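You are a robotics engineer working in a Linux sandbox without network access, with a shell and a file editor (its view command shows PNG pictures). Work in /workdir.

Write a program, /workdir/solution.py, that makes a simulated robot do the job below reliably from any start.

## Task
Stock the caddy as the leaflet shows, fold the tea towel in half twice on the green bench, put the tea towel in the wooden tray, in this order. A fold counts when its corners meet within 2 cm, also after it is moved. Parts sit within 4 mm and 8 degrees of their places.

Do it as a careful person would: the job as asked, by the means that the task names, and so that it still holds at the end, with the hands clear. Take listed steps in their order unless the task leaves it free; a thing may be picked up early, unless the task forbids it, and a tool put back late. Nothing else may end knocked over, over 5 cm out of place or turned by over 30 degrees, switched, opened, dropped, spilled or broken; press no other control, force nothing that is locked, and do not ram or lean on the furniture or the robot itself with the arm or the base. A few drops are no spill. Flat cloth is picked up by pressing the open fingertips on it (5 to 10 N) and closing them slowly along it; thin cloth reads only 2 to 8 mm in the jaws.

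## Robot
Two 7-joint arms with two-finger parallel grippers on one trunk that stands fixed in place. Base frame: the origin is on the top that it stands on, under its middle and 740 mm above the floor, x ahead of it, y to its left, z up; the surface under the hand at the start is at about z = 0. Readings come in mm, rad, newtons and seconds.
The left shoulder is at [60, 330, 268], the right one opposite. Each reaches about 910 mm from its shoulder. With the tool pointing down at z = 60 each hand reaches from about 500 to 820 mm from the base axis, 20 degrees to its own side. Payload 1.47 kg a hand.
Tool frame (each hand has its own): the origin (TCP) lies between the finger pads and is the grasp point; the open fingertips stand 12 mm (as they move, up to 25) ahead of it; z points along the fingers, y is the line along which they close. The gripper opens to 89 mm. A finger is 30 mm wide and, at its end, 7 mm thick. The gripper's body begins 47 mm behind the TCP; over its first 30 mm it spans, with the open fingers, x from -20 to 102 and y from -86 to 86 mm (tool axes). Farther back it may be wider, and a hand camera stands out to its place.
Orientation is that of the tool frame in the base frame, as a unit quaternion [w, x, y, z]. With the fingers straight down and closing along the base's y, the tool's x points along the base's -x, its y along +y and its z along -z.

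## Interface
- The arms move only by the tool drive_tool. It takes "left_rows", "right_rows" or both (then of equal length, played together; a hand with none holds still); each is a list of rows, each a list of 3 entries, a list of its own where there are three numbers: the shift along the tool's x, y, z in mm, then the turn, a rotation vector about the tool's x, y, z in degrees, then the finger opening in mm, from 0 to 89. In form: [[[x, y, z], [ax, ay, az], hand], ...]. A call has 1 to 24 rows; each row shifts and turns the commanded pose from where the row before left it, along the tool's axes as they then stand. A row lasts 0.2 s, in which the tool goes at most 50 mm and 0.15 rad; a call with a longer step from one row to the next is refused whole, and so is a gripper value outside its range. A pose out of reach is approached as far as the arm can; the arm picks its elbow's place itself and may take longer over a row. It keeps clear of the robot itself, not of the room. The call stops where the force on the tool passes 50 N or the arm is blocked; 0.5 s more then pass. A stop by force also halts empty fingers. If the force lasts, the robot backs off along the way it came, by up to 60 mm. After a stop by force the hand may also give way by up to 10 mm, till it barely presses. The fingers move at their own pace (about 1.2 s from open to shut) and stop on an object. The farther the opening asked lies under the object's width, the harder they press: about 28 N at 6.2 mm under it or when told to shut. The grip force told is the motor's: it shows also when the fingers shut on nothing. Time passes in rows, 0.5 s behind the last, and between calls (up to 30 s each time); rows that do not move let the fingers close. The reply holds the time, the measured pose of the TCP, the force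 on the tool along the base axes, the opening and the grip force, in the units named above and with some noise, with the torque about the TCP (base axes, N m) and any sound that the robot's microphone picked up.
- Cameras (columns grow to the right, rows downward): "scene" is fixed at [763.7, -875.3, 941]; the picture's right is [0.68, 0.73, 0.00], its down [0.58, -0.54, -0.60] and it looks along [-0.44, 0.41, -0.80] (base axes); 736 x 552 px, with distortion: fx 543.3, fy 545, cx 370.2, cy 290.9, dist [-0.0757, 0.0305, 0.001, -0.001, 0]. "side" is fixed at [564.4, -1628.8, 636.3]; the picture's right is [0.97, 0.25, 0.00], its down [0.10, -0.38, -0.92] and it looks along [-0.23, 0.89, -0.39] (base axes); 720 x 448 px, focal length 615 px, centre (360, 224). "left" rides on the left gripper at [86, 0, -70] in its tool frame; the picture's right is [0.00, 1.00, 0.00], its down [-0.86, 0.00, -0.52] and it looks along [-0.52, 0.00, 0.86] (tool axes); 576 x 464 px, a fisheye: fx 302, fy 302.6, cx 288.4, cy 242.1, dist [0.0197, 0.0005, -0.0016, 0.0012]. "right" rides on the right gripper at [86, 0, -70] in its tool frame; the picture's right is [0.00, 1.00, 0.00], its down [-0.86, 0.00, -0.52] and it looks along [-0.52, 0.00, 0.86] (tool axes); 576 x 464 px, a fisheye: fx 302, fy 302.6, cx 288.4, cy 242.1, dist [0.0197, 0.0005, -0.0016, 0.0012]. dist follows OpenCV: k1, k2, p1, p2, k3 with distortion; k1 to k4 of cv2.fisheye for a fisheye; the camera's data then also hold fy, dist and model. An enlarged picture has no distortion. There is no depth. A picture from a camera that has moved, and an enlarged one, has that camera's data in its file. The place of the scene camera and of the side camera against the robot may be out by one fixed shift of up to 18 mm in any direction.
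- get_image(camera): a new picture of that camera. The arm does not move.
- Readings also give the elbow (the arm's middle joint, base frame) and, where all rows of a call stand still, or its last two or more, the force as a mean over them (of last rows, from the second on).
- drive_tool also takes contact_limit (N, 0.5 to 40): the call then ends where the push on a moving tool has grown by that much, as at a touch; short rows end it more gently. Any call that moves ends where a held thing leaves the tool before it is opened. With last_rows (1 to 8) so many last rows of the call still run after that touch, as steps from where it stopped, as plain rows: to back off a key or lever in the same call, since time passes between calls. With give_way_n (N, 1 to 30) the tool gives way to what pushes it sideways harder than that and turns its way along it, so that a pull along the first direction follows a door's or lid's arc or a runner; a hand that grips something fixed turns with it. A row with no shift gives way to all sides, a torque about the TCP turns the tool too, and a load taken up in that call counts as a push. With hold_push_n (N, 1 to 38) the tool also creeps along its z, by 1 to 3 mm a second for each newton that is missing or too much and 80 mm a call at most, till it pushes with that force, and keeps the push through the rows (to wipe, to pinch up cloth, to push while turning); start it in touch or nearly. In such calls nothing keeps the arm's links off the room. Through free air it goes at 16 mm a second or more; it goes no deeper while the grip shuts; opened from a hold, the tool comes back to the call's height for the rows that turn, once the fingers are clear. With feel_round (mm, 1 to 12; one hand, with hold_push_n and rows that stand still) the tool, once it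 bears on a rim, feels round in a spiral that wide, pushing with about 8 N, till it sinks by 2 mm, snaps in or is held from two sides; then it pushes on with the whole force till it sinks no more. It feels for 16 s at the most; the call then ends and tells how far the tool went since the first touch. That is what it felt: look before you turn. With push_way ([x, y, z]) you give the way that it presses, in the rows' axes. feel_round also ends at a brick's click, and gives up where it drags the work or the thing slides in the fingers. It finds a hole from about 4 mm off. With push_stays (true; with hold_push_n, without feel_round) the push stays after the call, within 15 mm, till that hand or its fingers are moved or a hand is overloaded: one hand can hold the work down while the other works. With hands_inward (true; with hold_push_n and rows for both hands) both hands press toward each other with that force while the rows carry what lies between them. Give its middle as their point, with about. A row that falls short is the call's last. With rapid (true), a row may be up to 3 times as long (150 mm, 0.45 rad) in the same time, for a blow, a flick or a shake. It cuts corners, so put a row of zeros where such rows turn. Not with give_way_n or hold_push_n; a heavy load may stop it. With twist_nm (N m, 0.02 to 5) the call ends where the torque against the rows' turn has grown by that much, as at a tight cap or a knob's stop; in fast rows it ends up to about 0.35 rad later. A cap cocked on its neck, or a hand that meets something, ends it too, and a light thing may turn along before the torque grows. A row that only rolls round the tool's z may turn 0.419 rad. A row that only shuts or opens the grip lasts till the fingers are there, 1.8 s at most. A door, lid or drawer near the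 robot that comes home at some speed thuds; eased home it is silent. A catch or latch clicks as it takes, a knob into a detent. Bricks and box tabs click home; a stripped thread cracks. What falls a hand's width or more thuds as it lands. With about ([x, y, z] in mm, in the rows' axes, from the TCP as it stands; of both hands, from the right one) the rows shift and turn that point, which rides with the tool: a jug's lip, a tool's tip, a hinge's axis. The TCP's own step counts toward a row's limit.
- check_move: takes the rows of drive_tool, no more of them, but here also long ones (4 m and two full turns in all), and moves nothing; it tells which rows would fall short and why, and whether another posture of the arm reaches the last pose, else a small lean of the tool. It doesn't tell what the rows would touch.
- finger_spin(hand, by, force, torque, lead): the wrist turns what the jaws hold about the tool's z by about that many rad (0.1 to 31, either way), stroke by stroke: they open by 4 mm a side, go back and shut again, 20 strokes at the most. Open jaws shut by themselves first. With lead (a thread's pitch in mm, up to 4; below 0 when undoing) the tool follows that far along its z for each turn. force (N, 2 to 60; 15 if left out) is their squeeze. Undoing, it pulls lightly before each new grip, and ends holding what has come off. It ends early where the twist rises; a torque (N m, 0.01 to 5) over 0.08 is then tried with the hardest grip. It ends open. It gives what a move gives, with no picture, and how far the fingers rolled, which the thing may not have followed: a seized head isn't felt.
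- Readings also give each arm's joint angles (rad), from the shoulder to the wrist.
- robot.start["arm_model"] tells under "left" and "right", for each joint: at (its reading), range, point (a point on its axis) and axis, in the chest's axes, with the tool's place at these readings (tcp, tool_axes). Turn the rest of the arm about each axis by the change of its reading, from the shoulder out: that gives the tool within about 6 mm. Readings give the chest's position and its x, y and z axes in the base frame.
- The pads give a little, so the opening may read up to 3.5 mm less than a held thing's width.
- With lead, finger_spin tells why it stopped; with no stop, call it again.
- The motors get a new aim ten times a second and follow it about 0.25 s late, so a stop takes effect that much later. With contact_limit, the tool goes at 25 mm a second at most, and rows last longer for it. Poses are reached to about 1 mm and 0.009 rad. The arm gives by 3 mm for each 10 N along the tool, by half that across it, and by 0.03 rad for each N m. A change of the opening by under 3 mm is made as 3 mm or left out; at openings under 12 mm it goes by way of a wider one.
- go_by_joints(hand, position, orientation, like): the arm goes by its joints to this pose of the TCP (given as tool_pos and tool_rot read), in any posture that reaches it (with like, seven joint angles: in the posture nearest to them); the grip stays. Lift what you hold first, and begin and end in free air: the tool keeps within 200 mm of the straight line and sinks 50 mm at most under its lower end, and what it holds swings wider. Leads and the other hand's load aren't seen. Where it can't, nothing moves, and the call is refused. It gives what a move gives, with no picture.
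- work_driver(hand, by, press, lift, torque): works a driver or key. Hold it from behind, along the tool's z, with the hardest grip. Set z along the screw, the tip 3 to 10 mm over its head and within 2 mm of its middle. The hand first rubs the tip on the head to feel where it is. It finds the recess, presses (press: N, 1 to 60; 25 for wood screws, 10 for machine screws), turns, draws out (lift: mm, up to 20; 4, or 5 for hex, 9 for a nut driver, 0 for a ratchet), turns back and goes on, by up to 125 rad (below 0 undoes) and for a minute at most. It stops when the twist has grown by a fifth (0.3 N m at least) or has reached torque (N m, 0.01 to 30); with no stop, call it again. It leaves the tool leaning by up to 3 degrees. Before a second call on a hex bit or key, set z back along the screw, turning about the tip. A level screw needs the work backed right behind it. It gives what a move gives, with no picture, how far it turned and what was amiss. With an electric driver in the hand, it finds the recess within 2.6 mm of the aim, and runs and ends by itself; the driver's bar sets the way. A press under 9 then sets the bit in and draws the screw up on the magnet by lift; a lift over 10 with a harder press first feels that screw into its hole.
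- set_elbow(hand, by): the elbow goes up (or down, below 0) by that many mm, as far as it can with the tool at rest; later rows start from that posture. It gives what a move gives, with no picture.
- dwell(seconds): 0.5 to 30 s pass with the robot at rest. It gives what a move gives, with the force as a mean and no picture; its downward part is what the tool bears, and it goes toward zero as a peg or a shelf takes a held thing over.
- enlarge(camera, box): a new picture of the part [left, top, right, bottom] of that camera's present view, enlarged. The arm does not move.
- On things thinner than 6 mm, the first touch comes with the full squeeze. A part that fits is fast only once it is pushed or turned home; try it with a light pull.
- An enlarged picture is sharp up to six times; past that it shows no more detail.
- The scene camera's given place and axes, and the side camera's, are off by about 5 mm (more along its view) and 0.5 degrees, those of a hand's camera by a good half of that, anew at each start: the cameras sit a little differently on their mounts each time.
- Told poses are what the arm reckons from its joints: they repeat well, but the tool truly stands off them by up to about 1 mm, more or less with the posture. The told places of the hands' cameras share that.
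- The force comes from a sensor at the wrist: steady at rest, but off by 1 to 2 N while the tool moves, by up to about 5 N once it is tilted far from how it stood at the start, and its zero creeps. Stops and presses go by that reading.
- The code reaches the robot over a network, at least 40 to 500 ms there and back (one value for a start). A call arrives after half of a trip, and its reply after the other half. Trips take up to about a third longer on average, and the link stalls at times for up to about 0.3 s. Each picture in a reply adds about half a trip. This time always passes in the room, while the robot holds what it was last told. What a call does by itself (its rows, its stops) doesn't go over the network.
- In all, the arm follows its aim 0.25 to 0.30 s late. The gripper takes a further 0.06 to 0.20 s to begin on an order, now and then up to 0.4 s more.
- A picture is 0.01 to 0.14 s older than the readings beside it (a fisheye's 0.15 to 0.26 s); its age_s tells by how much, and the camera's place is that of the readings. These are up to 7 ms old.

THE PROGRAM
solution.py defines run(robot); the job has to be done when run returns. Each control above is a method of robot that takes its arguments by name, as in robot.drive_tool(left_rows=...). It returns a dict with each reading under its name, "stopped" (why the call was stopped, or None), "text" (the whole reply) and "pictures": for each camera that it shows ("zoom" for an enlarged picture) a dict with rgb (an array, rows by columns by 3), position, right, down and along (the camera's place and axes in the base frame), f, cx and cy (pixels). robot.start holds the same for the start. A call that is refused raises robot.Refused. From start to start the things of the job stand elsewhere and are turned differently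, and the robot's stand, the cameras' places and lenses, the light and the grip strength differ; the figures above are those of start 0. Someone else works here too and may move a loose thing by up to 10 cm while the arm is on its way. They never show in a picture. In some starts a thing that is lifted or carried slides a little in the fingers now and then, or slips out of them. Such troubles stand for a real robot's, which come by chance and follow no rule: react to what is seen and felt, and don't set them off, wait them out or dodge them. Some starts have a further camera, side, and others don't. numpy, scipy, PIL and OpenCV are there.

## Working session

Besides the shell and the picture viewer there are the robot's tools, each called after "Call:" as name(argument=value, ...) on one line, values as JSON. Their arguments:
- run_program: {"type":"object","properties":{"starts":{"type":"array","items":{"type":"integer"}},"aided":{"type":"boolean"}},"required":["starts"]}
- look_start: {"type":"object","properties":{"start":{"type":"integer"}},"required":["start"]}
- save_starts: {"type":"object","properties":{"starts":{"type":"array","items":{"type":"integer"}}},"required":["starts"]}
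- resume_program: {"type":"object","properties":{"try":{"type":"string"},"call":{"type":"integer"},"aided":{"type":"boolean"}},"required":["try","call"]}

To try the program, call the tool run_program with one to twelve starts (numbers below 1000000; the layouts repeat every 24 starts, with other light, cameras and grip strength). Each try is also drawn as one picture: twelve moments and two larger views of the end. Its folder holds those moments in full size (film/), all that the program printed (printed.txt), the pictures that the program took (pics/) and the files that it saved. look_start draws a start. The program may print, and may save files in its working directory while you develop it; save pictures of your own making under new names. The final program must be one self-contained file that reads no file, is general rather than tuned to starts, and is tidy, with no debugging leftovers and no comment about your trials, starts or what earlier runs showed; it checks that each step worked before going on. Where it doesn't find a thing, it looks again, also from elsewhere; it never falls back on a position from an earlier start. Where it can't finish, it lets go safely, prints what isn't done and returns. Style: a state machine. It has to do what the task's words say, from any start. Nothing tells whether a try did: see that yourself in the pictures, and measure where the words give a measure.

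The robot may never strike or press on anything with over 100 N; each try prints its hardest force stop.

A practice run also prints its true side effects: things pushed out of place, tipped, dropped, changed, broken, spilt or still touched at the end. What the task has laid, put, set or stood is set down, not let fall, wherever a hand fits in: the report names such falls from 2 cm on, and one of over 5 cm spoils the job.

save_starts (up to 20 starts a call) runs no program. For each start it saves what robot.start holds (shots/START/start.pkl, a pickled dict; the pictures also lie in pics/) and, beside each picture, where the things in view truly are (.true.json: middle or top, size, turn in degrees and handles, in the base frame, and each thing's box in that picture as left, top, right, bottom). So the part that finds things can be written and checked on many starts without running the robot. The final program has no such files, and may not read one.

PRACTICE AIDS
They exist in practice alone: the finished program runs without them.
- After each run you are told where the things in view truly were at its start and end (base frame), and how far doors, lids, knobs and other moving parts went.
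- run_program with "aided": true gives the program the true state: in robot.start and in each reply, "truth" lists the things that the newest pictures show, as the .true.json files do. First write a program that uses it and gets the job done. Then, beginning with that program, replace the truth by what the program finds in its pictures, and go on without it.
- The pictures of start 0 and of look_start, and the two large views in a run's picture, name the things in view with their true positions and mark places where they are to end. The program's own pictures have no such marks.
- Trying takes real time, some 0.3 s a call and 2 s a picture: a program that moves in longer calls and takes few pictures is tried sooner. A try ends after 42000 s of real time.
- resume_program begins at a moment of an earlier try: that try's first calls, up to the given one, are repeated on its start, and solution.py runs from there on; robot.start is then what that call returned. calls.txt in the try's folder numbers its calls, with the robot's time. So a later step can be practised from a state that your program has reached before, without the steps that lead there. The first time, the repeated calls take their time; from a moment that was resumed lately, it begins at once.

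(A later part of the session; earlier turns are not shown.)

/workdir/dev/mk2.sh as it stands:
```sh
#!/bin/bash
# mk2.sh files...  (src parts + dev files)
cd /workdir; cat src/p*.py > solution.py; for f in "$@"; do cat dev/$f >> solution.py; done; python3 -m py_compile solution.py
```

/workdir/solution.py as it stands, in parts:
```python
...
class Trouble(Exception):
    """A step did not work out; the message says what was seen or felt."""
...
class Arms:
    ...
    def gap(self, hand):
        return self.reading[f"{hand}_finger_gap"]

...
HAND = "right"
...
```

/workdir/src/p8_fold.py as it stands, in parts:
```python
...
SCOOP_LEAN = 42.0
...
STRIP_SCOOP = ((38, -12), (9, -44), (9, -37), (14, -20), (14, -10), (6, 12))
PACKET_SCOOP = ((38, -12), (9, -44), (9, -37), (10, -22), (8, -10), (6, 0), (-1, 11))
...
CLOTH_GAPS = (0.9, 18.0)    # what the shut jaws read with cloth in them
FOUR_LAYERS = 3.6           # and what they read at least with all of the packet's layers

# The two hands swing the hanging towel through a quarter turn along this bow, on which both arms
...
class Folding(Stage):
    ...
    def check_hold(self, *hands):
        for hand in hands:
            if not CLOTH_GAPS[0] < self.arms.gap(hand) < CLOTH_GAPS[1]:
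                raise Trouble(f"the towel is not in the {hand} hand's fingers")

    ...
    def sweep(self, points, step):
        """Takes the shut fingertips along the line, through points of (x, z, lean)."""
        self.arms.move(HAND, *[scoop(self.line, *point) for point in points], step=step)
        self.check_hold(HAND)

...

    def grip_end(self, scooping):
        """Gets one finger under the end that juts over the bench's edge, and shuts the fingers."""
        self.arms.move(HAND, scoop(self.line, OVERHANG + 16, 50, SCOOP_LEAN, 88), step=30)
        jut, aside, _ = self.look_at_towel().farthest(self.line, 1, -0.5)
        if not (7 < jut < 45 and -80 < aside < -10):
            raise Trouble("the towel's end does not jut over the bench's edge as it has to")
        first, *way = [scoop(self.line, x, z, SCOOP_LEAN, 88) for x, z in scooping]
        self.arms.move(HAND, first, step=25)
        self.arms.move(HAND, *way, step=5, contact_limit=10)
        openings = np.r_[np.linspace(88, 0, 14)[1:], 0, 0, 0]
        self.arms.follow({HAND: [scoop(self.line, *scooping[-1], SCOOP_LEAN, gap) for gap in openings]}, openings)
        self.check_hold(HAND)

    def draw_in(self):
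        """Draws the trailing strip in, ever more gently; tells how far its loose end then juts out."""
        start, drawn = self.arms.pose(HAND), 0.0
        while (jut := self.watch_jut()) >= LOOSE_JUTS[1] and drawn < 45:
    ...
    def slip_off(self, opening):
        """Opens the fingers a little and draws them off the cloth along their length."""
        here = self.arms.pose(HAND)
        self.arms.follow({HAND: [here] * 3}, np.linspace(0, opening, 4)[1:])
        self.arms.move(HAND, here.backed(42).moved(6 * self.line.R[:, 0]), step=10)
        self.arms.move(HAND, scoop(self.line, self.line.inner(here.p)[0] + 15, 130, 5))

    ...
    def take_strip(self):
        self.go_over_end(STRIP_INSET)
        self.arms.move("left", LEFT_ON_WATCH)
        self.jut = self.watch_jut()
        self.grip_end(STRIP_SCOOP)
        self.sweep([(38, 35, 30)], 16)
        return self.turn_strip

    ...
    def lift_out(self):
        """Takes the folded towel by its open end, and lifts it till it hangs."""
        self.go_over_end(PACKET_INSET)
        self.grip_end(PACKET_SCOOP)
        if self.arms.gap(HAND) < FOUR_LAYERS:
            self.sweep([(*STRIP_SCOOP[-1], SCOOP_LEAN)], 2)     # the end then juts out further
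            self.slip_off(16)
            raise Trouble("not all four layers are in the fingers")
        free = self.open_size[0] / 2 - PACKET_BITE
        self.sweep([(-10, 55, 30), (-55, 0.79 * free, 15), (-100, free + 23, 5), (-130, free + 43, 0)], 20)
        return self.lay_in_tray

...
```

```bash
cd /workdir && for r in runs/02[58]_* runs/03[045]_*; do awk '/>> take_strip/{s=1} />> turn_strip/{s=0} s&&/ driv/&&/ r n/{for(i=1;i<=NF;i++) if($i~/^g[0-9]/) {split(substr($i,2),a,"("); if(a[1]+0<15&&!d){print a[1]; d=1}}}' $r/log.txt; done | sort -n | uniq -c | tr '\n' ';'; echo
python3 - <<'EOF'
p='src/p8_fold.py'; s=open(p).read()
def rep(a,b):
    global s
    assert s.count(a)==1,a; s=s.replace(a,b)
rep('''FOUR_LAYERS = 3.6           # and what they read at least with all of the packet's layers
''','''TWO_LAYERS, FOUR_LAYERS = 1.7, 3.6          # what they read at least with so many layers
''')
rep('def grip_end(self, scooping):','def grip_end(self, scooping, least_gap):')
rep('''for gap in openings]}, openings)
        self.check_hold(HAND)
''','''for gap in openings]}, openings)
        self.check_hold(HAND)
        if self.arms.gap(HAND) < least_gap:
            self.slip_off(16)
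            raise Trouble("not all of the towel's layers are in the fingers")
''')
rep('self.grip_end(STRIP_SCOOP)','self.grip_end(STRIP_SCOOP, TWO_LAYERS)')
rep('''        self.grip_end(PACKET_SCOOP)
        if self.arms.gap(HAND) < FOUR_LAYERS:
            self.sweep([(*STRIP_SCOOP[-1], SCOOP_LEAN)], 2)     # the end then juts out further
            self.slip_off(16)
            raise Trouble("not all four layers are in the fingers")
''','''        self.grip_end(PACKET_SCOOP, FOUR_LAYERS)
''')
open(p,'w').write(s)
EOF
dev/mk2.sh && awk 'length>120' solution.py | wc -l && cp -r src bak/src_037; sed -n 1,40p src/p8_fold.py
```

```text
      2 2.3;      8 2.4;      5 2.5;      1 2.6;      1 2.7;     12 2.8;     19 2.9;
0
# ---------------------------------------------------------------------------- folding the towel

ELBOW_UP_JOINTS = (-0.9, 0.0, 0.1, 1.7, -0.1, 1.5, -0.8)
PINCH_JOINTS = (0.5, -0.55, -0.8, 2.6, -0.46, 1.0, -1.5)        # the elbow is clear of the wall
TOWEL_LOOKOUTS = [Pose(vec(x, y, 330), hanging(0)) for x, y in ((400, -280), (440, -170), (400, -420), (420, 0))]
LEFT_ON_WATCH = Pose(vec(560, 10, 130), hanging(0, 12, 0))      # sees the bench's edge from in front
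PINCH_OPENING = 50.0
OVERHANG = 26.0             # of an end over the bench's edge, so that a finger gets under it
STRIP_BITE, PACKET_BITE = 20.0, 27.0        # how much of such an end the fingers take
STRIP_INSET, PACKET_INSET = 70.0, 64.0      # how far from the open side they take it
SCOOP_LEAN = 42.0
# The outer fingertip's way, in x and z from the bench's edge: down along its own length, to pass
# under a drooping end, and up on a curve that swings the end out instead of crumpling it. Under
# the packet, whose lowest layer juts out less, it keeps closer to the bench.
STRIP_SCOOP = ((38, -12), (9, -44), (9, -37), (14, -20), (14, -10), (6, 12))
PACKET_SCOOP = ((38, -12), (9, -44), (9, -37), (10, -22), (8, -10), (6, 0), (-1, 11))
# The fingertips' way as they trail the strip: x and z as shares of its free length, and the lean.
TRAILING = ((0, 0.8, 0), (-0.29, 0.75, 0), (-0.5, 0.585, 5), (-0.65, 0.42, 12), (-0.74, 0.28, 20))
LOOSE_JUTS = (15.0, 25.0)   # how far its loose end may be left to jut out; a longer one droops
CLOTH_GAPS = (0.9, 18.0)    # what the shut jaws read with cloth in them
TWO_LAYERS, FOUR_LAYERS = 1.7, 3.6          # what they read at least with so many layers

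# The two hands swing the hanging towel through a quarter turn along this bow, on which both arms
# reach: x, y and angle of the line between their fingertips, and each wrist's lean.
BOW = ((430, -275, -16, 0, 0), (470, -230, -34, 4, 0), (480, -185, -52, 10, 8), (455, -150, -70, 16, 18),
       (395, -170, -86, 22, 26))
# Then they lay it down on a curve that keeps it taut, so that no edge is tucked under: how far
# they have yet to go and how high they are, as shares of the towel's half, and each wrist's lean.
LAYING = ((1.06, 1.03, 22, 28), (0.9, 0.88, 22, 28), (0.72, 0.8, 22, 27), (0.55, 0.71, 21, 25), (0.35, 0.56, 20, 22),
          (0.2, 0.41, 18, 20), (0.09, 0.25, 17, 18), (0, 0.085, 16, 16))
LAYING_REACH = -120.0       # the greatest y to which both arms can follow that curve


def pair(station, span, opening):
    """Both tools' poses at a station: (x, y, angle, left lean, right lean, z) of their fingertips."""
    x, y, angle, *leans, z = station
    return {hand: fingertips_at(vec(x, y, z) + sign * span / 2 * heading(angle + 90),
                                hanging(angle + 90, lean, angle + 180), opening)
            for hand, sign, lean in zip(HANDS, (1, -1), leans)}
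```

```bash
cd /workdir; ls; wc -l solution.py; diff <(cat bak/src_037/p*) solution.py | head
```

```text
__pycache__
bak
dev
pics
runs
shots
solution.py
src
start0
tmp
1840 solution.py
```

Call:
run_program(starts=[136,137,138,139,140,141,142,143,144,145,146,147])

```text
start 136: the program ran to its end; ended at 437 s after 233 calls; force stops 0; side effects: none; picture: runs/037_start136/film.png
truly, at the start (base frame, mm): paint caddy middle [212.0, -659.0, 23.0], turned 92.0 degrees; rinsing beaker middle [323.0, -823.0, 35.0], turned 84.0 degrees; purple paint bottle middle [414.0, -818.0, 50.0], turned -161.0 degrees; orange paint bottle middle [439.0, -722.0, 50.0], turned 141.0 degrees; black paint bottle middle [322.0, -684.0, 50.0], turned 158.0 degrees; stubby brush middle [394.0, -626.0, 22.0], turned 101.0 degrees; stubby brush middle [386.0, -585.0, 22.0], turned 101.0 degrees; stubby brush middle [377.0, -544.0, 22.0], turned 101.0 degrees; tea towel middle [300.0, -306.0, 1.0], its own corners [[449.0, -121.0, 1.0], [166.0, -119.0, 1.0], [157.0, -482.0, 1.0], [440.0, -485.0, 1.0]], 100% lying open; green bench top [170.0, -280.0, 0.0], turned 90.0 degrees; towel tray top [320.0, 10.0, 5.0], turned 90.0 degrees; leaflet middle [7.0, -716.0, 133.0], turned 81.0 degrees; wooden tray middle [320.0, 10.0, 15.0], turned 90.0 degrees
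truly, at the end (base frame, mm): paint caddy middle [212.0, -659.0, 23.0], turned 92.0 degrees; rinsing beaker middle [233.0, -743.0, 55.0], turned 83.0 degrees; purple paint bottle middle [231.0, -679.0, 70.0], turned -161.0 degrees; orange paint bottle middle [227.0, -622.0, 70.0], turned 141.0 degrees; black paint bottle middle [226.0, -566.0, 70.0], turned 158.0 degrees; stubby brush middle [179.0, -681.0, 83.0], turned -38.0 degrees; stubby brush middle [176.0, -624.0, 83.0], turned 83.0 degrees; stubby brush middle [174.0, -569.0, 83.0], turned 90.0 degrees; tea towel middle [315.0, 9.0, 10.0], its own corners [[402.0, -61.0, 11.0], [399.0, -54.0, 9.0], [408.0, -50.0, 8.0], [404.0, -61.0, 6.0]], 27% lying open; green bench top [170.0, -280.0, 0.0], turned 90.0 degrees; towel tray top [320.0, 10.0, 5.0], turned 90.0 degrees; wooden tray middle [320.0, 10.0, 15.0], turned 90.0 degrees
Done: the caddy is stocked, and the tea towel lies folded in the tray.

start 137: the program ran to its end; ended at 429 s after 230 calls; force stops 0; side effects: none; picture: runs/037_start137/film.png
truly, at the start (base frame, mm): paint caddy middle [144.0, -645.0, 23.0], turned 97.0 degrees; rinsing beaker middle [394.0, -700.0, 35.0], turned 74.0 degrees; purple paint bottle middle [449.0, -817.0, 50.0], turned 152.0 degrees; orange paint bottle middle [472.0, -698.0, 50.0], turned -153.0 degrees; black paint bottle middle [255.0, -717.0, 50.0], turned -176.0 degrees; stubby brush middle [341.0, -629.0, 22.0], turned 91.0 degrees; stubby brush middle [341.0, -587.0, 22.0], turned 91.0 degrees; stubby brush middle [340.0, -545.0, 22.0], turned 91.0 degrees; tea towel middle [300.0, -306.0, 1.0], its own corners [[449.0, -121.0, 1.0], [166.0, -119.0, 1.0], [157.0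, -482.0, 1.0], [440.0, -485.0, 1.0]], 100% lying open; green bench top [170.0, -280.0, 0.0], turned 90.0 degrees; towel tray top [320.0, 10.0, 5.0], turned 90.0 degrees; leaflet middle [-50.0, -636.0, 133.0], turned 89.0 degrees; wooden tray middle [320.0, 10.0, 15.0], turned 90.0 degrees; brush rest middle [351.0, -587.0, 12.0], turned 91.0 degrees
truly, at the end (base frame, mm): paint caddy middle [144.0, -645.0, 23.0], turned 97.0 degrees; rinsing beaker middle [173.0, -727.0, 55.0], turned 75.0 degrees; purple paint bottle middle [164.0, -663.0, 70.0], turned 151.0 degrees; orange paint bottle middle [158.0, -606.0, 70.0], turned -138.0 degrees; black paint bottle middle [151.0, -551.0, 70.0], turned -161.0 degrees; stubby brush middle [106.0, -613.0, 83.0], turned 76.0 degrees; stubby brush middle [112.0, -668.0, 83.0], turned 95.0 degrees; stubby brush middle [98.0, -558.0, 83.0], turned 80.0 degrees; tea towel middle [316.0, 7.0, 9.0], its own corners [[405.0, -61.0, 11.0], [400.0, -55.0, 9.0], [406.0, -54.0, 8.0], [403.0, -62.0, 6.0]], 27% lying open; green bench top [170.0, -280.0, 0.0], turned 90.0 degrees; towel tray top [320.0, 10.0, 5.0], turned 90.0 degrees; wooden tray middle [320.0, 10.0, 15.0], turned 90.0 degrees
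Done: the caddy is stocked, and the tea towel lies folded in the tray.

start 138: the program ran to its end; ended at 442 s after 234 calls; force stops 0; side effects: none; picture: runs/037_start138/film.png
truly, at the start (base frame, mm): paint caddy middle [150.0, -662.0, 23.0], turned 84.0 degrees; rinsing beaker middle [266.0, -755.0, 35.0], turned 94.0 degrees; purple paint bottle middle [439.0, -791.0, 50.0], turned 161.0 degrees; orange paint bottle middle [408.0, -718.0, 50.0], turned -157.0 degrees; black paint bottle middle [262.0, -633.0, 50.0], turned 177.0 degrees; stubby brush middle [373.0, -626.0, 22.0], turned 77.0 degrees; stubby brush middle [382.0, -586.0, 22.0], turned 77.0 degrees; stubby brush middle [392.0, -545.0, 22.0], turned 77.0 degrees; tea towel middle [300.0, -306.0, 1.0], its own corners [[449.0, -121.0, 1.0], [166.0, -119.0, 1.0], [157.0, -482.0, 1.0], [441.0, -484.0, 1.0]], 100% lying open; green bench top [170.0, -280.0, 0.0], turned 90.0 degrees; towel tray top [320.0, 10.0, 5.0], turned 90.0 degrees; leaflet middle [-36.0, -620.0, 133.0], turned 89.0 degrees; wooden tray middle [320.0, 10.0, 15.0], turned 90.0 degrees
truly, at the end (base frame, mm): paint caddy middle [150.0, -662.0, 23.0], turned 84.0 degrees; rinsing beaker middle [159.0, -748.0, 55.0], turned 92.0 degrees; purple paint bottle middle [166.0, -684.0, 70.0], turned 162.0 degrees; orange paint bottle middle [172.0, -629.0, 70.0], turned -156.0 degrees; black paint bottle middle [178.0, -572.0, 70.0], turned 176.0 degrees; stubby brush middle [113.0, -678.0, 83.0], turned -26.0 degrees; stubby brush middle [120.0, -622.0, 83.0], turned 29.0 degrees; stubby brush middle [126.0, -566.0, 83.0], turned 110.0 degrees; tea towel middle [321.0, 10.0, 9.0], its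 own corners [[412.0, -59.0, 11.0], [408.0, -50.0, 9.0], [410.0, -51.0, 8.0], [406.0, -61.0, 6.0]], 27% lying open; green bench top [170.0, -280.0, 0.0], turned 90.0 degrees; towel tray top [320.0, 10.0, 5.0], turned 90.0 degrees; wooden tray middle [320.0, 10.0, 15.0], turned 90.0 degrees
approach: the beaker is no longer where it was seen
Done: the caddy is stocked, and the tea towel lies folded in the tray.

start 139: the program ran to its end; ended at 463 s after 221 calls; force stops 0; side effects: none; picture: runs/037_start139/film.png
truly, at the start (base frame, mm): paint caddy middle [193.0, -616.0, 23.0], turned 87.0 degrees; rinsing beaker middle [319.0, -763.0, 35.0], turned 96.0 degrees; purple paint bottle middle [433.0, -795.0, 50.0], turned -178.0 degrees; orange paint bottle middle [402.0, -708.0, 50.0], turned 168.0 degrees; black paint bottle middle [244.0, -771.0, 50.0], turned -176.0 degrees; stubby brush middle [356.0, -625.0, 22.0], turned 67.0 degrees; stubby brush middle [373.0, -587.0, 22.0], turned 67.0 degrees; stubby brush middle [389.0, -548.0, 22.0], turned 67.0 degrees; tea towel middle [300.0, -306.0, 1.0], its own corners [[449.0, -121.0, 1.0], [166.0, -119.0, 1.0], [157.0, -482.0, 1.0], [440.0, -485.0, 1.0]], 100% lying open; green bench top [170.0, -280.0, 0.0], turned 90.0 degrees; towel tray top [320.0, 10.0, 5.0], turned 90.0 degrees; leaflet middle [-32.0, -612.0, 133.0], turned 82.0 degrees; wooden tray middle [320.0, 10.0, 15.0], turned 90.0 degrees
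truly, at the end (base frame, mm): paint caddy middle [193.0, -616.0, 23.0], turned 87.0 degrees; rinsing beaker middle [207.0, -702.0, 55.0], turned 81.0 degrees; purple paint bottle middle [210.0, -636.0, 70.0], turned -173.0 degrees; orange paint bottle middle [213.0, -580.0, 70.0], turned 168.0 degrees; black paint bottle middle [216.0, -526.0, 70.0], turned -131.0 degrees; stubby brush middle [158.0, -634.0, 83.0], turned 83.0 degrees; stubby brush middle [163.0, -522.0, 83.0], turned 65.0 degrees; stubby brush middle [161.0, -578.0, 83.0], turned 82.0 degrees; tea towel middle [327.0, 8.0, 9.0], its own corners [[417.0, -63.0, 10.0], [415.0, -56.0, 9.0], [413.0, -55.0, 7.0], [409.0, -60.0, 6.0]], 27% lying open; green bench top [170.0, -280.0, 0.0], turned 90.0 degrees; towel tray top [320.0, 10.0, 5.0], turned 90.0 degrees; wooden tray middle [320.0, 10.0, 15.0], turned 90.0 degrees
Done: the caddy is stocked, and the tea towel lies folded in the tray.

start 140: the program ran to its end; ended at 432 s after 228 calls; force stops 0; side effects: none; picture: runs/037_start140/film.png
truly, at the start (base frame, mm): paint caddy middle [181.0, -690.0, 23.0], turned 106.0 degrees; rinsing beaker middle [368.0, -773.0, 35.0], turned 101.0 degrees; purple paint bottle middle [396.0, -847.0, 50.0], turned 149.0 degrees; orange paint bottle middle [405.0, -677.0, 50.0], turned -170.0 degrees; black paint bottle middle [314.0, -700.0, 50.0], turned 156.0 degrees; stubby brush middle [428.0, -615.0, 22.0], turned 85.0 degrees; stubby brush middle [432.0, -573.0, 22.0], turned 85.0 degrees; stubby brush middle [436.0, -531.0, 22.0], turned 85.0 degrees; tea towel middle [300.0, -306.0, 1.0], its own corners [[449.0, -121.0, 1.0], [166.0, -119.0, 1.0], [157.0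, -482.0, 1.0], [440.0, -485.0, 1.0]], 100% lying open; green bench top [170.0, -280.0, 0.0], turned 90.0 degrees; towel tray top [320.0, 10.0, 5.0], turned 90.0 degrees; leaflet middle [-48.0, -686.0, 133.0], turned 87.0 degrees; wooden tray middle [320.0, 10.0, 15.0], turned 90.0 degrees
truly, at the end (base frame, mm): paint caddy middle [181.0, -690.0, 23.0], turned 106.0 degrees; rinsing beaker middle [221.0, -767.0, 55.0], turned 146.0 degrees; purple paint bottle middle [203.0, -706.0, 70.0], turned 149.0 degrees; orange paint bottle middle [188.0, -651.0, 70.0], turned -154.0 degrees; black paint bottle middle [174.0, -597.0, 70.0], turned 170.0 degrees; stubby brush middle [154.0, -719.0, 83.0], turned 49.0 degrees; stubby brush middle [138.0, -665.0, 83.0], turned 73.0 degrees; stubby brush middle [123.0, -611.0, 83.0], turned 82.0 degrees; tea towel middle [318.0, 7.0, 9.0], its own corners [[408.0, -62.0, 10.0], [407.0, -55.0, 9.0], [406.0, -57.0, 7.0], [403.0, -61.0, 6.0]], 27% lying open; green bench top [170.0, -280.0, 0.0], turned 90.0 degrees; towel tray top [320.0, 10.0, 5.0], turned 90.0 degrees; wooden tray middle [320.0, 10.0, 15.0], turned 90.0 degrees
Done: the caddy is stocked, and the tea towel lies folded in the tray.

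start 141: the program ran to its end; ended at 467 s after 234 calls; force stops 0; side effects: none; picture: runs/037_start141/film.png
truly, at the start (base frame, mm): paint caddy middle [189.0, -669.0, 23.0], turned 98.0 degrees; rinsing beaker middle [335.0, -784.0, 35.0], turned 104.0 degrees; purple paint bottle middle [409.0, -785.0, 50.0], turned 165.0 degrees; orange paint bottle middle [403.0, -689.0, 50.0], turned 160.0 degrees; black paint bottle middle [336.0, -680.0, 50.0], turned 167.0 degrees; stubby brush middle [404.0, -617.0, 22.0], turned 96.0 degrees; stubby brush middle [399.0, -576.0, 22.0], turned 96.0 degrees; stubby brush middle [394.0, -534.0, 22.0], turned 96.0 degrees; tea towel middle [300.0, -306.0, 1.0], its own corners [[449.0, -121.0, 1.0], [166.0, -119.0, 1.0], [157.0, -482.0, 1.0], [440.0, -485.0, 1.0]], 100% lying open; green bench top [170.0, -280.0, 0.0], turned 90.0 degrees; towel tray top [320.0, 10.0, 5.0], turned 90.0 degrees; wooden tray middle [320.0, 10.0, 15.0], turned 90.0 degrees; leaflet middle [-21.0, -648.0, 133.0], turned 95.0 degrees
truly, at the end (base frame, mm): paint caddy middle [189.0, -669.0, 23.0], turned 98.0 degrees; rinsing beaker middle [220.0, -750.0, 55.0], turned 134.0 degrees; purple paint bottle middle [210.0, -685.0, 70.0], turned 165.0 degrees; orange paint bottle middle [201.0, -631.0, 70.0], turned -5.0 degrees; black paint bottle middle [193.0, -576.0, 70.0], turned 2.0 degrees; stubby brush middle [158.0, -694.0, 83.0], turned -46.0 degrees; stubby brush middle [151.0, -639.0, 83.0], turned 96.0 degrees; stubby brush middle [142.0, -583.0, 83.0], turned 80.0 degrees; tea towel middle [322.0, 6.0, 9.0], its own corners [[412.0, -63.0, 10.0], [410.0, -54.0, 9.0], [409.0, -58.0, 8.0],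 [406.0, -65.0, 6.0]], 26% lying open; green bench top [170.0, -280.0, 0.0], turned 90.0 degrees; towel tray top [320.0, 10.0, 5.0], turned 90.0 degrees; wooden tray middle [320.0, 10.0, 15.0], turned 90.0 degrees
Done: the caddy is stocked, and the tea towel lies folded in the tray.

start 142: the program ran to its end; ended at 471 s after 238 calls; force stops 0; side effects: none; picture: runs/037_start142/film.png
truly, at the start (base frame, mm): paint caddy middle [181.0, -658.0, 23.0], turned 87.0 degrees; rinsing beaker middle [283.0, -829.0, 35.0], turned 86.0 degrees; purple paint bottle middle [406.0, -793.0, 50.0], turned -173.0 degrees; orange paint bottle middle [455.0, -715.0, 50.0], turned -161.0 degrees; black paint bottle middle [464.0, -656.0, 50.0], turned -177.0 degrees; stubby brush middle [354.0, -604.0, 22.0], turned 103.0 degrees; stubby brush middle [345.0, -563.0, 22.0], turned 103.0 degrees; stubby brush middle [335.0, -522.0, 22.0], turned 103.0 degrees; tea towel middle [300.0, -306.0, 1.0], its own corners [[449.0, -121.0, 1.0], [166.0, -119.0, 1.0], [157.0, -482.0, 1.0], [441.0, -484.0, 1.0]], 100% lying open; green bench top [170.0, -280.0, 0.0], turned 90.0 degrees; towel tray top [320.0, 10.0, 5.0], turned 90.0 degrees; leaflet middle [-25.0, -659.0, 133.0], turned 86.0 degrees; wooden tray middle [320.0, 10.0, 15.0], turned 90.0 degrees; brush rest middle [355.0, -561.0, 12.0], turned 103.0 degrees
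truly, at the end (base frame, mm): paint caddy middle [181.0, -658.0, 23.0], turned 87.0 degrees; rinsing beaker middle [195.0, -743.0, 55.0], turned 130.0 degrees; purple paint bottle middle [197.0, -678.0, 70.0], turned -172.0 degrees; orange paint bottle middle [200.0, -622.0, 70.0], turned 153.0 degrees; black paint bottle middle [203.0, -567.0, 70.0], turned -131.0 degrees; stubby brush middle [146.0, -676.0, 83.0], turned 52.0 degrees; stubby brush middle [148.0, -620.0, 83.0], turned 82.0 degrees; stubby brush middle [151.0, -563.0, 83.0], turned 93.0 degrees; tea towel middle [318.0, 5.0, 9.0], its own corners [[410.0, -61.0, 10.0], [407.0, -55.0, 9.0], [406.0, -57.0, 8.0], [404.0, -62.0, 6.0]], 27% lying open; green bench top [170.0, -280.0, 0.0], turned 90.0 degrees; towel tray top [320.0, 10.0, 5.0], turned 90.0 degrees; wooden tray middle [320.0, 10.0, 15.0], turned 90.0 degrees
approach: the beaker is no longer where it was seen
Done: the caddy is stocked, and the tea towel lies folded in the tray.

start 143: the program ran to its end; ended at 418 s after 228 calls; force stops 0; side effects: none; picture: runs/037_start143/film.png
truly, at the start (base frame, mm): paint caddy middle [219.0, -680.0, 23.0], turned 99.0 degrees; rinsing beaker middle [342.0, -783.0, 35.0], turned 87.0 degrees; purple paint bottle middle [406.0, -835.0, 50.0], turned 172.0 degrees; orange paint bottle middle [477.0, -661.0, 50.0], turned 164.0 degrees; black paint bottle middle [417.0, -696.0, 50.0], turned 158.0 degrees; stubby brush middle [453.0, -591.0, 22.0], turned 88.0 degrees; stubby brush middle [454.0, -549.0, 22.0], turned 88.0 degrees; stubby brush middle [456.0, -507.0, 22.0], turned 88.0 degrees; tea towel middle [300.0, -306.0, 1.0], its own corners [[449.0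, -121.0, 1.0], [166.0, -119.0, 1.0], [157.0, -482.0, 1.0], [440.0, -485.0, 1.0]], 100% lying open; green bench top [170.0, -280.0, 0.0], turned 90.0 degrees; towel tray top [320.0, 10.0, 5.0], turned 90.0 degrees; leaflet middle [-13.0, -710.0, 133.0], turned 83.0 degrees; wooden tray middle [320.0, 10.0, 15.0], turned 90.0 degrees
truly, at the end (base frame, mm): paint caddy middle [220.0, -680.0, 23.0], turned 99.0 degrees; rinsing beaker middle [251.0, -761.0, 55.0], turned 87.0 degrees; purple paint bottle middle [241.0, -698.0, 70.0], turned 171.0 degrees; orange paint bottle middle [233.0, -642.0, 70.0], turned 178.0 degrees; black paint bottle middle [223.0, -586.0, 70.0], turned 171.0 degrees; stubby brush middle [171.0, -594.0, 83.0], turned 94.0 degrees; stubby brush middle [180.0, -649.0, 83.0], turned 98.0 degrees; stubby brush middle [190.0, -705.0, 83.0], turned 112.0 degrees; tea towel middle [323.0, 7.0, 9.0], its own corners [[414.0, -60.0, 10.0], [412.0, -51.0, 9.0], [412.0, -54.0, 7.0], [409.0, -61.0, 6.0]], 27% lying open; green bench top [170.0, -280.0, 0.0], turned 90.0 degrees; towel tray top [320.0, 10.0, 5.0], turned 90.0 degrees; wooden tray middle [320.0, 10.0, 15.0], turned 90.0 degrees
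Done: the caddy is stocked, and the tea towel lies folded in the tray.

start 144: the program ran to its end; ended at 406 s after 220 calls; force stops 0; side effects: none; picture: runs/037_start144/film.png
truly, at the start (base frame, mm): paint caddy middle [183.0, -655.0, 23.0], turned 106.0 degrees; rinsing beaker middle [331.0, -814.0, 35.0], turned 63.0 degrees; purple paint bottle middle [431.0, -782.0, 50.0], turned 177.0 degrees; orange paint bottle middle [425.0, -700.0, 50.0], turned 159.0 degrees; black paint bottle middle [365.0, -703.0, 50.0], turned -179.0 degrees; stubby brush middle [392.0, -638.0, 22.0], turned 99.0 degrees; stubby brush middle [385.0, -597.0, 22.0], turned 99.0 degrees; stubby brush middle [379.0, -555.0, 22.0], turned 99.0 degrees; tea towel middle [300.0, -306.0, 1.0], its own corners [[449.0, -121.0, 1.0], [166.0, -119.0, 1.0], [157.0, -482.0, 1.0], [441.0, -484.0, 1.0]], 100% lying open; green bench top [170.0, -280.0, 0.0], turned 90.0 degrees; towel tray top [320.0, 10.0, 5.0], turned 90.0 degrees; wooden tray middle [320.0, 10.0, 15.0], turned 90.0 degrees; leaflet middle [-30.0, -709.0, 133.0], turned 90.0 degrees
truly, at the end (base frame, mm): paint caddy middle [183.0, -655.0, 23.0], turned 106.0 degrees; rinsing beaker middle [224.0, -731.0, 55.0], turned 63.0 degrees; purple paint bottle middle [206.0, -669.0, 70.0], turned 176.0 degrees; orange paint bottle middle [191.0, -616.0, 70.0], turned 173.0 degrees; black paint bottle middle [175.0, -561.0, 70.0], turned -115.0 degrees; stubby brush middle [156.0, -683.0, 83.0], turned 89.0 degrees; stubby brush middle [140.0, -629.0, 83.0], turned 111.0 degrees; stubby brush middle [125.0, -575.0, 83.0], turned 108.0 degrees; tea towel middle [315.0, 8.0, 10.0], its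 own corners [[402.0, -64.0, 11.0], [400.0, -56.0, 9.0], [406.0, -52.0, 8.0], [401.0, -62.0, 6.0]], 27% lying open; green bench top [170.0, -280.0, 0.0], turned 90.0 degrees; towel tray top [320.0, 10.0, 5.0], turned 90.0 degrees; wooden tray middle [320.0, 10.0, 15.0], turned 90.0 degrees
Done: the caddy is stocked, and the tea towel lies folded in the tray.

start 145: the program ran to its end; ended at 423 s after 225 calls; force stops 0; side effects: none; picture: runs/037_start145/film.png
truly, at the start (base frame, mm): paint caddy middle [147.0, -657.0, 23.0], turned 92.0 degrees; rinsing beaker middle [303.0, -824.0, 35.0], turned 66.0 degrees; purple paint bottle middle [423.0, -820.0, 50.0], turned -157.0 degrees; orange paint bottle middle [456.0, -681.0, 50.0], turned -160.0 degrees; black paint bottle middle [254.0, -734.0, 50.0], turned -140.0 degrees; stubby brush middle [398.0, -617.0, 22.0], turned 79.0 degrees; stubby brush middle [406.0, -576.0, 22.0], turned 79.0 degrees; stubby brush middle [414.0, -534.0, 22.0], turned 79.0 degrees; tea towel middle [300.0, -306.0, 1.0], its own corners [[449.0, -121.0, 1.0], [166.0, -119.0, 1.0], [157.0, -482.0, 1.0], [441.0, -484.0, 1.0]], 100% lying open; green bench top [170.0, -280.0, 0.0], turned 90.0 degrees; towel tray top [320.0, 10.0, 5.0], turned 90.0 degrees; wooden tray middle [320.0, 10.0, 15.0], turned 90.0 degrees; leaflet middle [-40.0, -644.0, 133.0], turned 94.0 degrees
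truly, at the end (base frame, mm): paint caddy middle [147.0, -657.0, 23.0], turned 92.0 degrees; rinsing beaker middle [169.0, -740.0, 55.0], turned 67.0 degrees; purple paint bottle middle [166.0, -676.0, 70.0], turned -157.0 degrees; orange paint bottle middle [165.0, -620.0, 70.0], turned -161.0 degrees; black paint bottle middle [162.0, -564.0, 70.0], turned -140.0 degrees; stubby brush middle [112.0, -622.0, 83.0], turned 97.0 degrees; stubby brush middle [114.0, -678.0, 83.0], turned 97.0 degrees; stubby brush middle [110.0, -565.0, 83.0], turned 65.0 degrees; tea towel middle [322.0, 8.0, 9.0], its own corners [[412.0, -62.0, 10.0], [409.0, -56.0, 8.0], [410.0, -53.0, 8.0], [407.0, -62.0, 6.0]], 26% lying open; green bench top [170.0, -280.0, 0.0], turned 90.0 degrees; towel tray top [320.0, 10.0, 5.0], turned 90.0 degrees; wooden tray middle [320.0, 10.0, 15.0], turned 90.0 degrees
Done: the caddy is stocked, and the tea towel lies folded in the tray.

start 146: the program ran to its end; ended at 473 s after 229 calls; force stops 0; side effects: none; picture: runs/037_start146/film.png
truly, at the start (base frame, mm): paint caddy middle [162.0, -681.0, 23.0], turned 90.0 degrees; rinsing beaker middle [330.0, -733.0, 35.0], turned 93.0 degrees; purple paint bottle middle [426.0, -835.0, 50.0], turned 171.0 degrees; orange paint bottle middle [474.0, -712.0, 50.0], turned -174.0 degrees; black paint bottle middle [266.0, -722.0, 50.0], turned -157.0 degrees; stubby brush middle [402.0, -619.0, 22.0], turned 110.0 degrees; stubby brush middle [388.0, -580.0, 22.0], turned 110.0 degrees; stubby brush middle [374.0, -540.0, 22.0], turned 110.0 degrees; tea towel middle [300.0, -306.0, 1.0], its own corners [[449.0, -121.0, 1.0], [166.0, -119.0, 1.0], [157.0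, -482.0, 1.0], [441.0, -484.0, 1.0]], 100% lying open; green bench top [170.0, -280.0, 0.0], turned 90.0 degrees; towel tray top [320.0, 10.0, 5.0], turned 90.0 degrees; leaflet middle [-25.0, -631.0, 133.0], turned 86.0 degrees; wooden tray middle [320.0, 10.0, 15.0], turned 90.0 degrees
truly, at the end (base frame, mm): paint caddy middle [162.0, -681.0, 23.0], turned 90.0 degrees; rinsing beaker middle [180.0, -765.0, 55.0], turned 93.0 degrees; purple paint bottle middle [180.0, -701.0, 70.0], turned 171.0 degrees; orange paint bottle middle [181.0, -646.0, 70.0], turned -174.0 degrees; black paint bottle middle [180.0, -588.0, 70.0], turned -114.0 degrees; stubby brush middle [129.0, -701.0, 83.0], turned 56.0 degrees; stubby brush middle [129.0, -645.0, 83.0], turned 87.0 degrees; stubby brush middle [128.0, -589.0, 83.0], turned 66.0 degrees; tea towel middle [317.0, 4.0, 9.0], its own corners [[409.0, -62.0, 11.0], [408.0, -54.0, 9.0], [405.0, -58.0, 8.0], [403.0, -63.0, 6.0]], 27% lying open; green bench top [170.0, -280.0, 0.0], turned 90.0 degrees; towel tray top [320.0, 10.0, 5.0], turned 90.0 degrees; wooden tray middle [320.0, 10.0, 15.0], turned 90.0 degrees
Done: the caddy is stocked, and the tea towel lies folded in the tray.

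start 147: the program ran to its end; ended at 447 s after 239 calls; force stops 0; side effects: none; picture: runs/037_start147/film.png
truly, at the start (base frame, mm): paint caddy middle [192.0, -643.0, 23.0], turned 87.0 degrees; rinsing beaker middle [373.0, -759.0, 35.0], turned 86.0 degrees; purple paint bottle middle [478.0, -761.0, 50.0], turned -157.0 degrees; orange paint bottle middle [311.0, -605.0, 50.0], turned 165.0 degrees; black paint bottle middle [353.0, -672.0, 50.0], turned -164.0 degrees; stubby brush middle [445.0, -601.0, 22.0], turned 111.0 degrees; stubby brush middle [430.0, -561.0, 22.0], turned 111.0 degrees; stubby brush middle [415.0, -522.0, 22.0], turned 111.0 degrees; tea towel middle [300.0, -306.0, 1.0], its own corners [[449.0, -121.0, 1.0], [166.0, -119.0, 1.0], [157.0, -482.0, 1.0], [441.0, -484.0, 1.0]], 100% lying open; green bench top [170.0, -280.0, 0.0], turned 90.0 degrees; towel tray top [320.0, 10.0, 5.0], turned 90.0 degrees; leaflet middle [-11.0, -643.0, 133.0], turned 98.0 degrees; wooden tray middle [320.0, 10.0, 15.0], turned 90.0 degrees
truly, at the end (base frame, mm): paint caddy middle [192.0, -643.0, 23.0], turned 87.0 degrees; rinsing beaker middle [206.0, -729.0, 55.0], turned 85.0 degrees; purple paint bottle middle [210.0, -664.0, 70.0], turned -156.0 degrees; orange paint bottle middle [212.0, -608.0, 70.0], turned 166.0 degrees; black paint bottle middle [216.0, -553.0, 70.0], turned -119.0 degrees; stubby brush middle [157.0, -662.0, 83.0], turned 7.0 degrees; stubby brush middle [161.0, -606.0, 83.0], turned 65.0 degrees; stubby brush middle [163.0, -549.0, 83.0], turned 88.0 degrees; tea towel middle [322.0, 4.0, 9.0], its own corners [[415.0, -63.0, 11.0], [412.0, -57.0, 9.0], [409.0, -57.0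, 7.0], [407.0, -63.0, 6.0]], 27% lying open; green bench top [170.0, -280.0, 0.0], turned 90.0 degrees; towel tray top [320.0, 10.0, 5.0], turned 90.0 degrees; wooden tray middle [320.0, 10.0, 15.0], turned 90.0 degrees
pick: the beaker is not in the fingers
Done: the caddy is stocked, and the tea towel lies folded in the tray.
```

```bash
cd /workdir; ls runs/037_start147 runs/037_start147/film | head -40; cat runs/037_start147/printed.txt; grep -n "" runs/037_start147/calls.txt | sed -n 1,5p | cut -c1-200
```

```text
runs/037_start147:
calls.txt
film
film.png
pics
printed.txt
solution.py

runs/037_start147/film:
00_0s.png
01_34s.png
02_53s.png
03_81s.png
04_108s.png
05_133s.png
06_169s.png
07_201s.png
08_253s.png
09_317s.png
10_376s.png
11_447s.png
pick: the beaker is not in the fingers
Done: the caddy is stocked, and the tea towel lies folded in the tray.
1:1 3.4 s drive_tool
2:2 7.0 s drive_tool
3:3 8.6 s drive_tool
4:4 8.9 s get_image
5:5 12.6 s drive_tool
```

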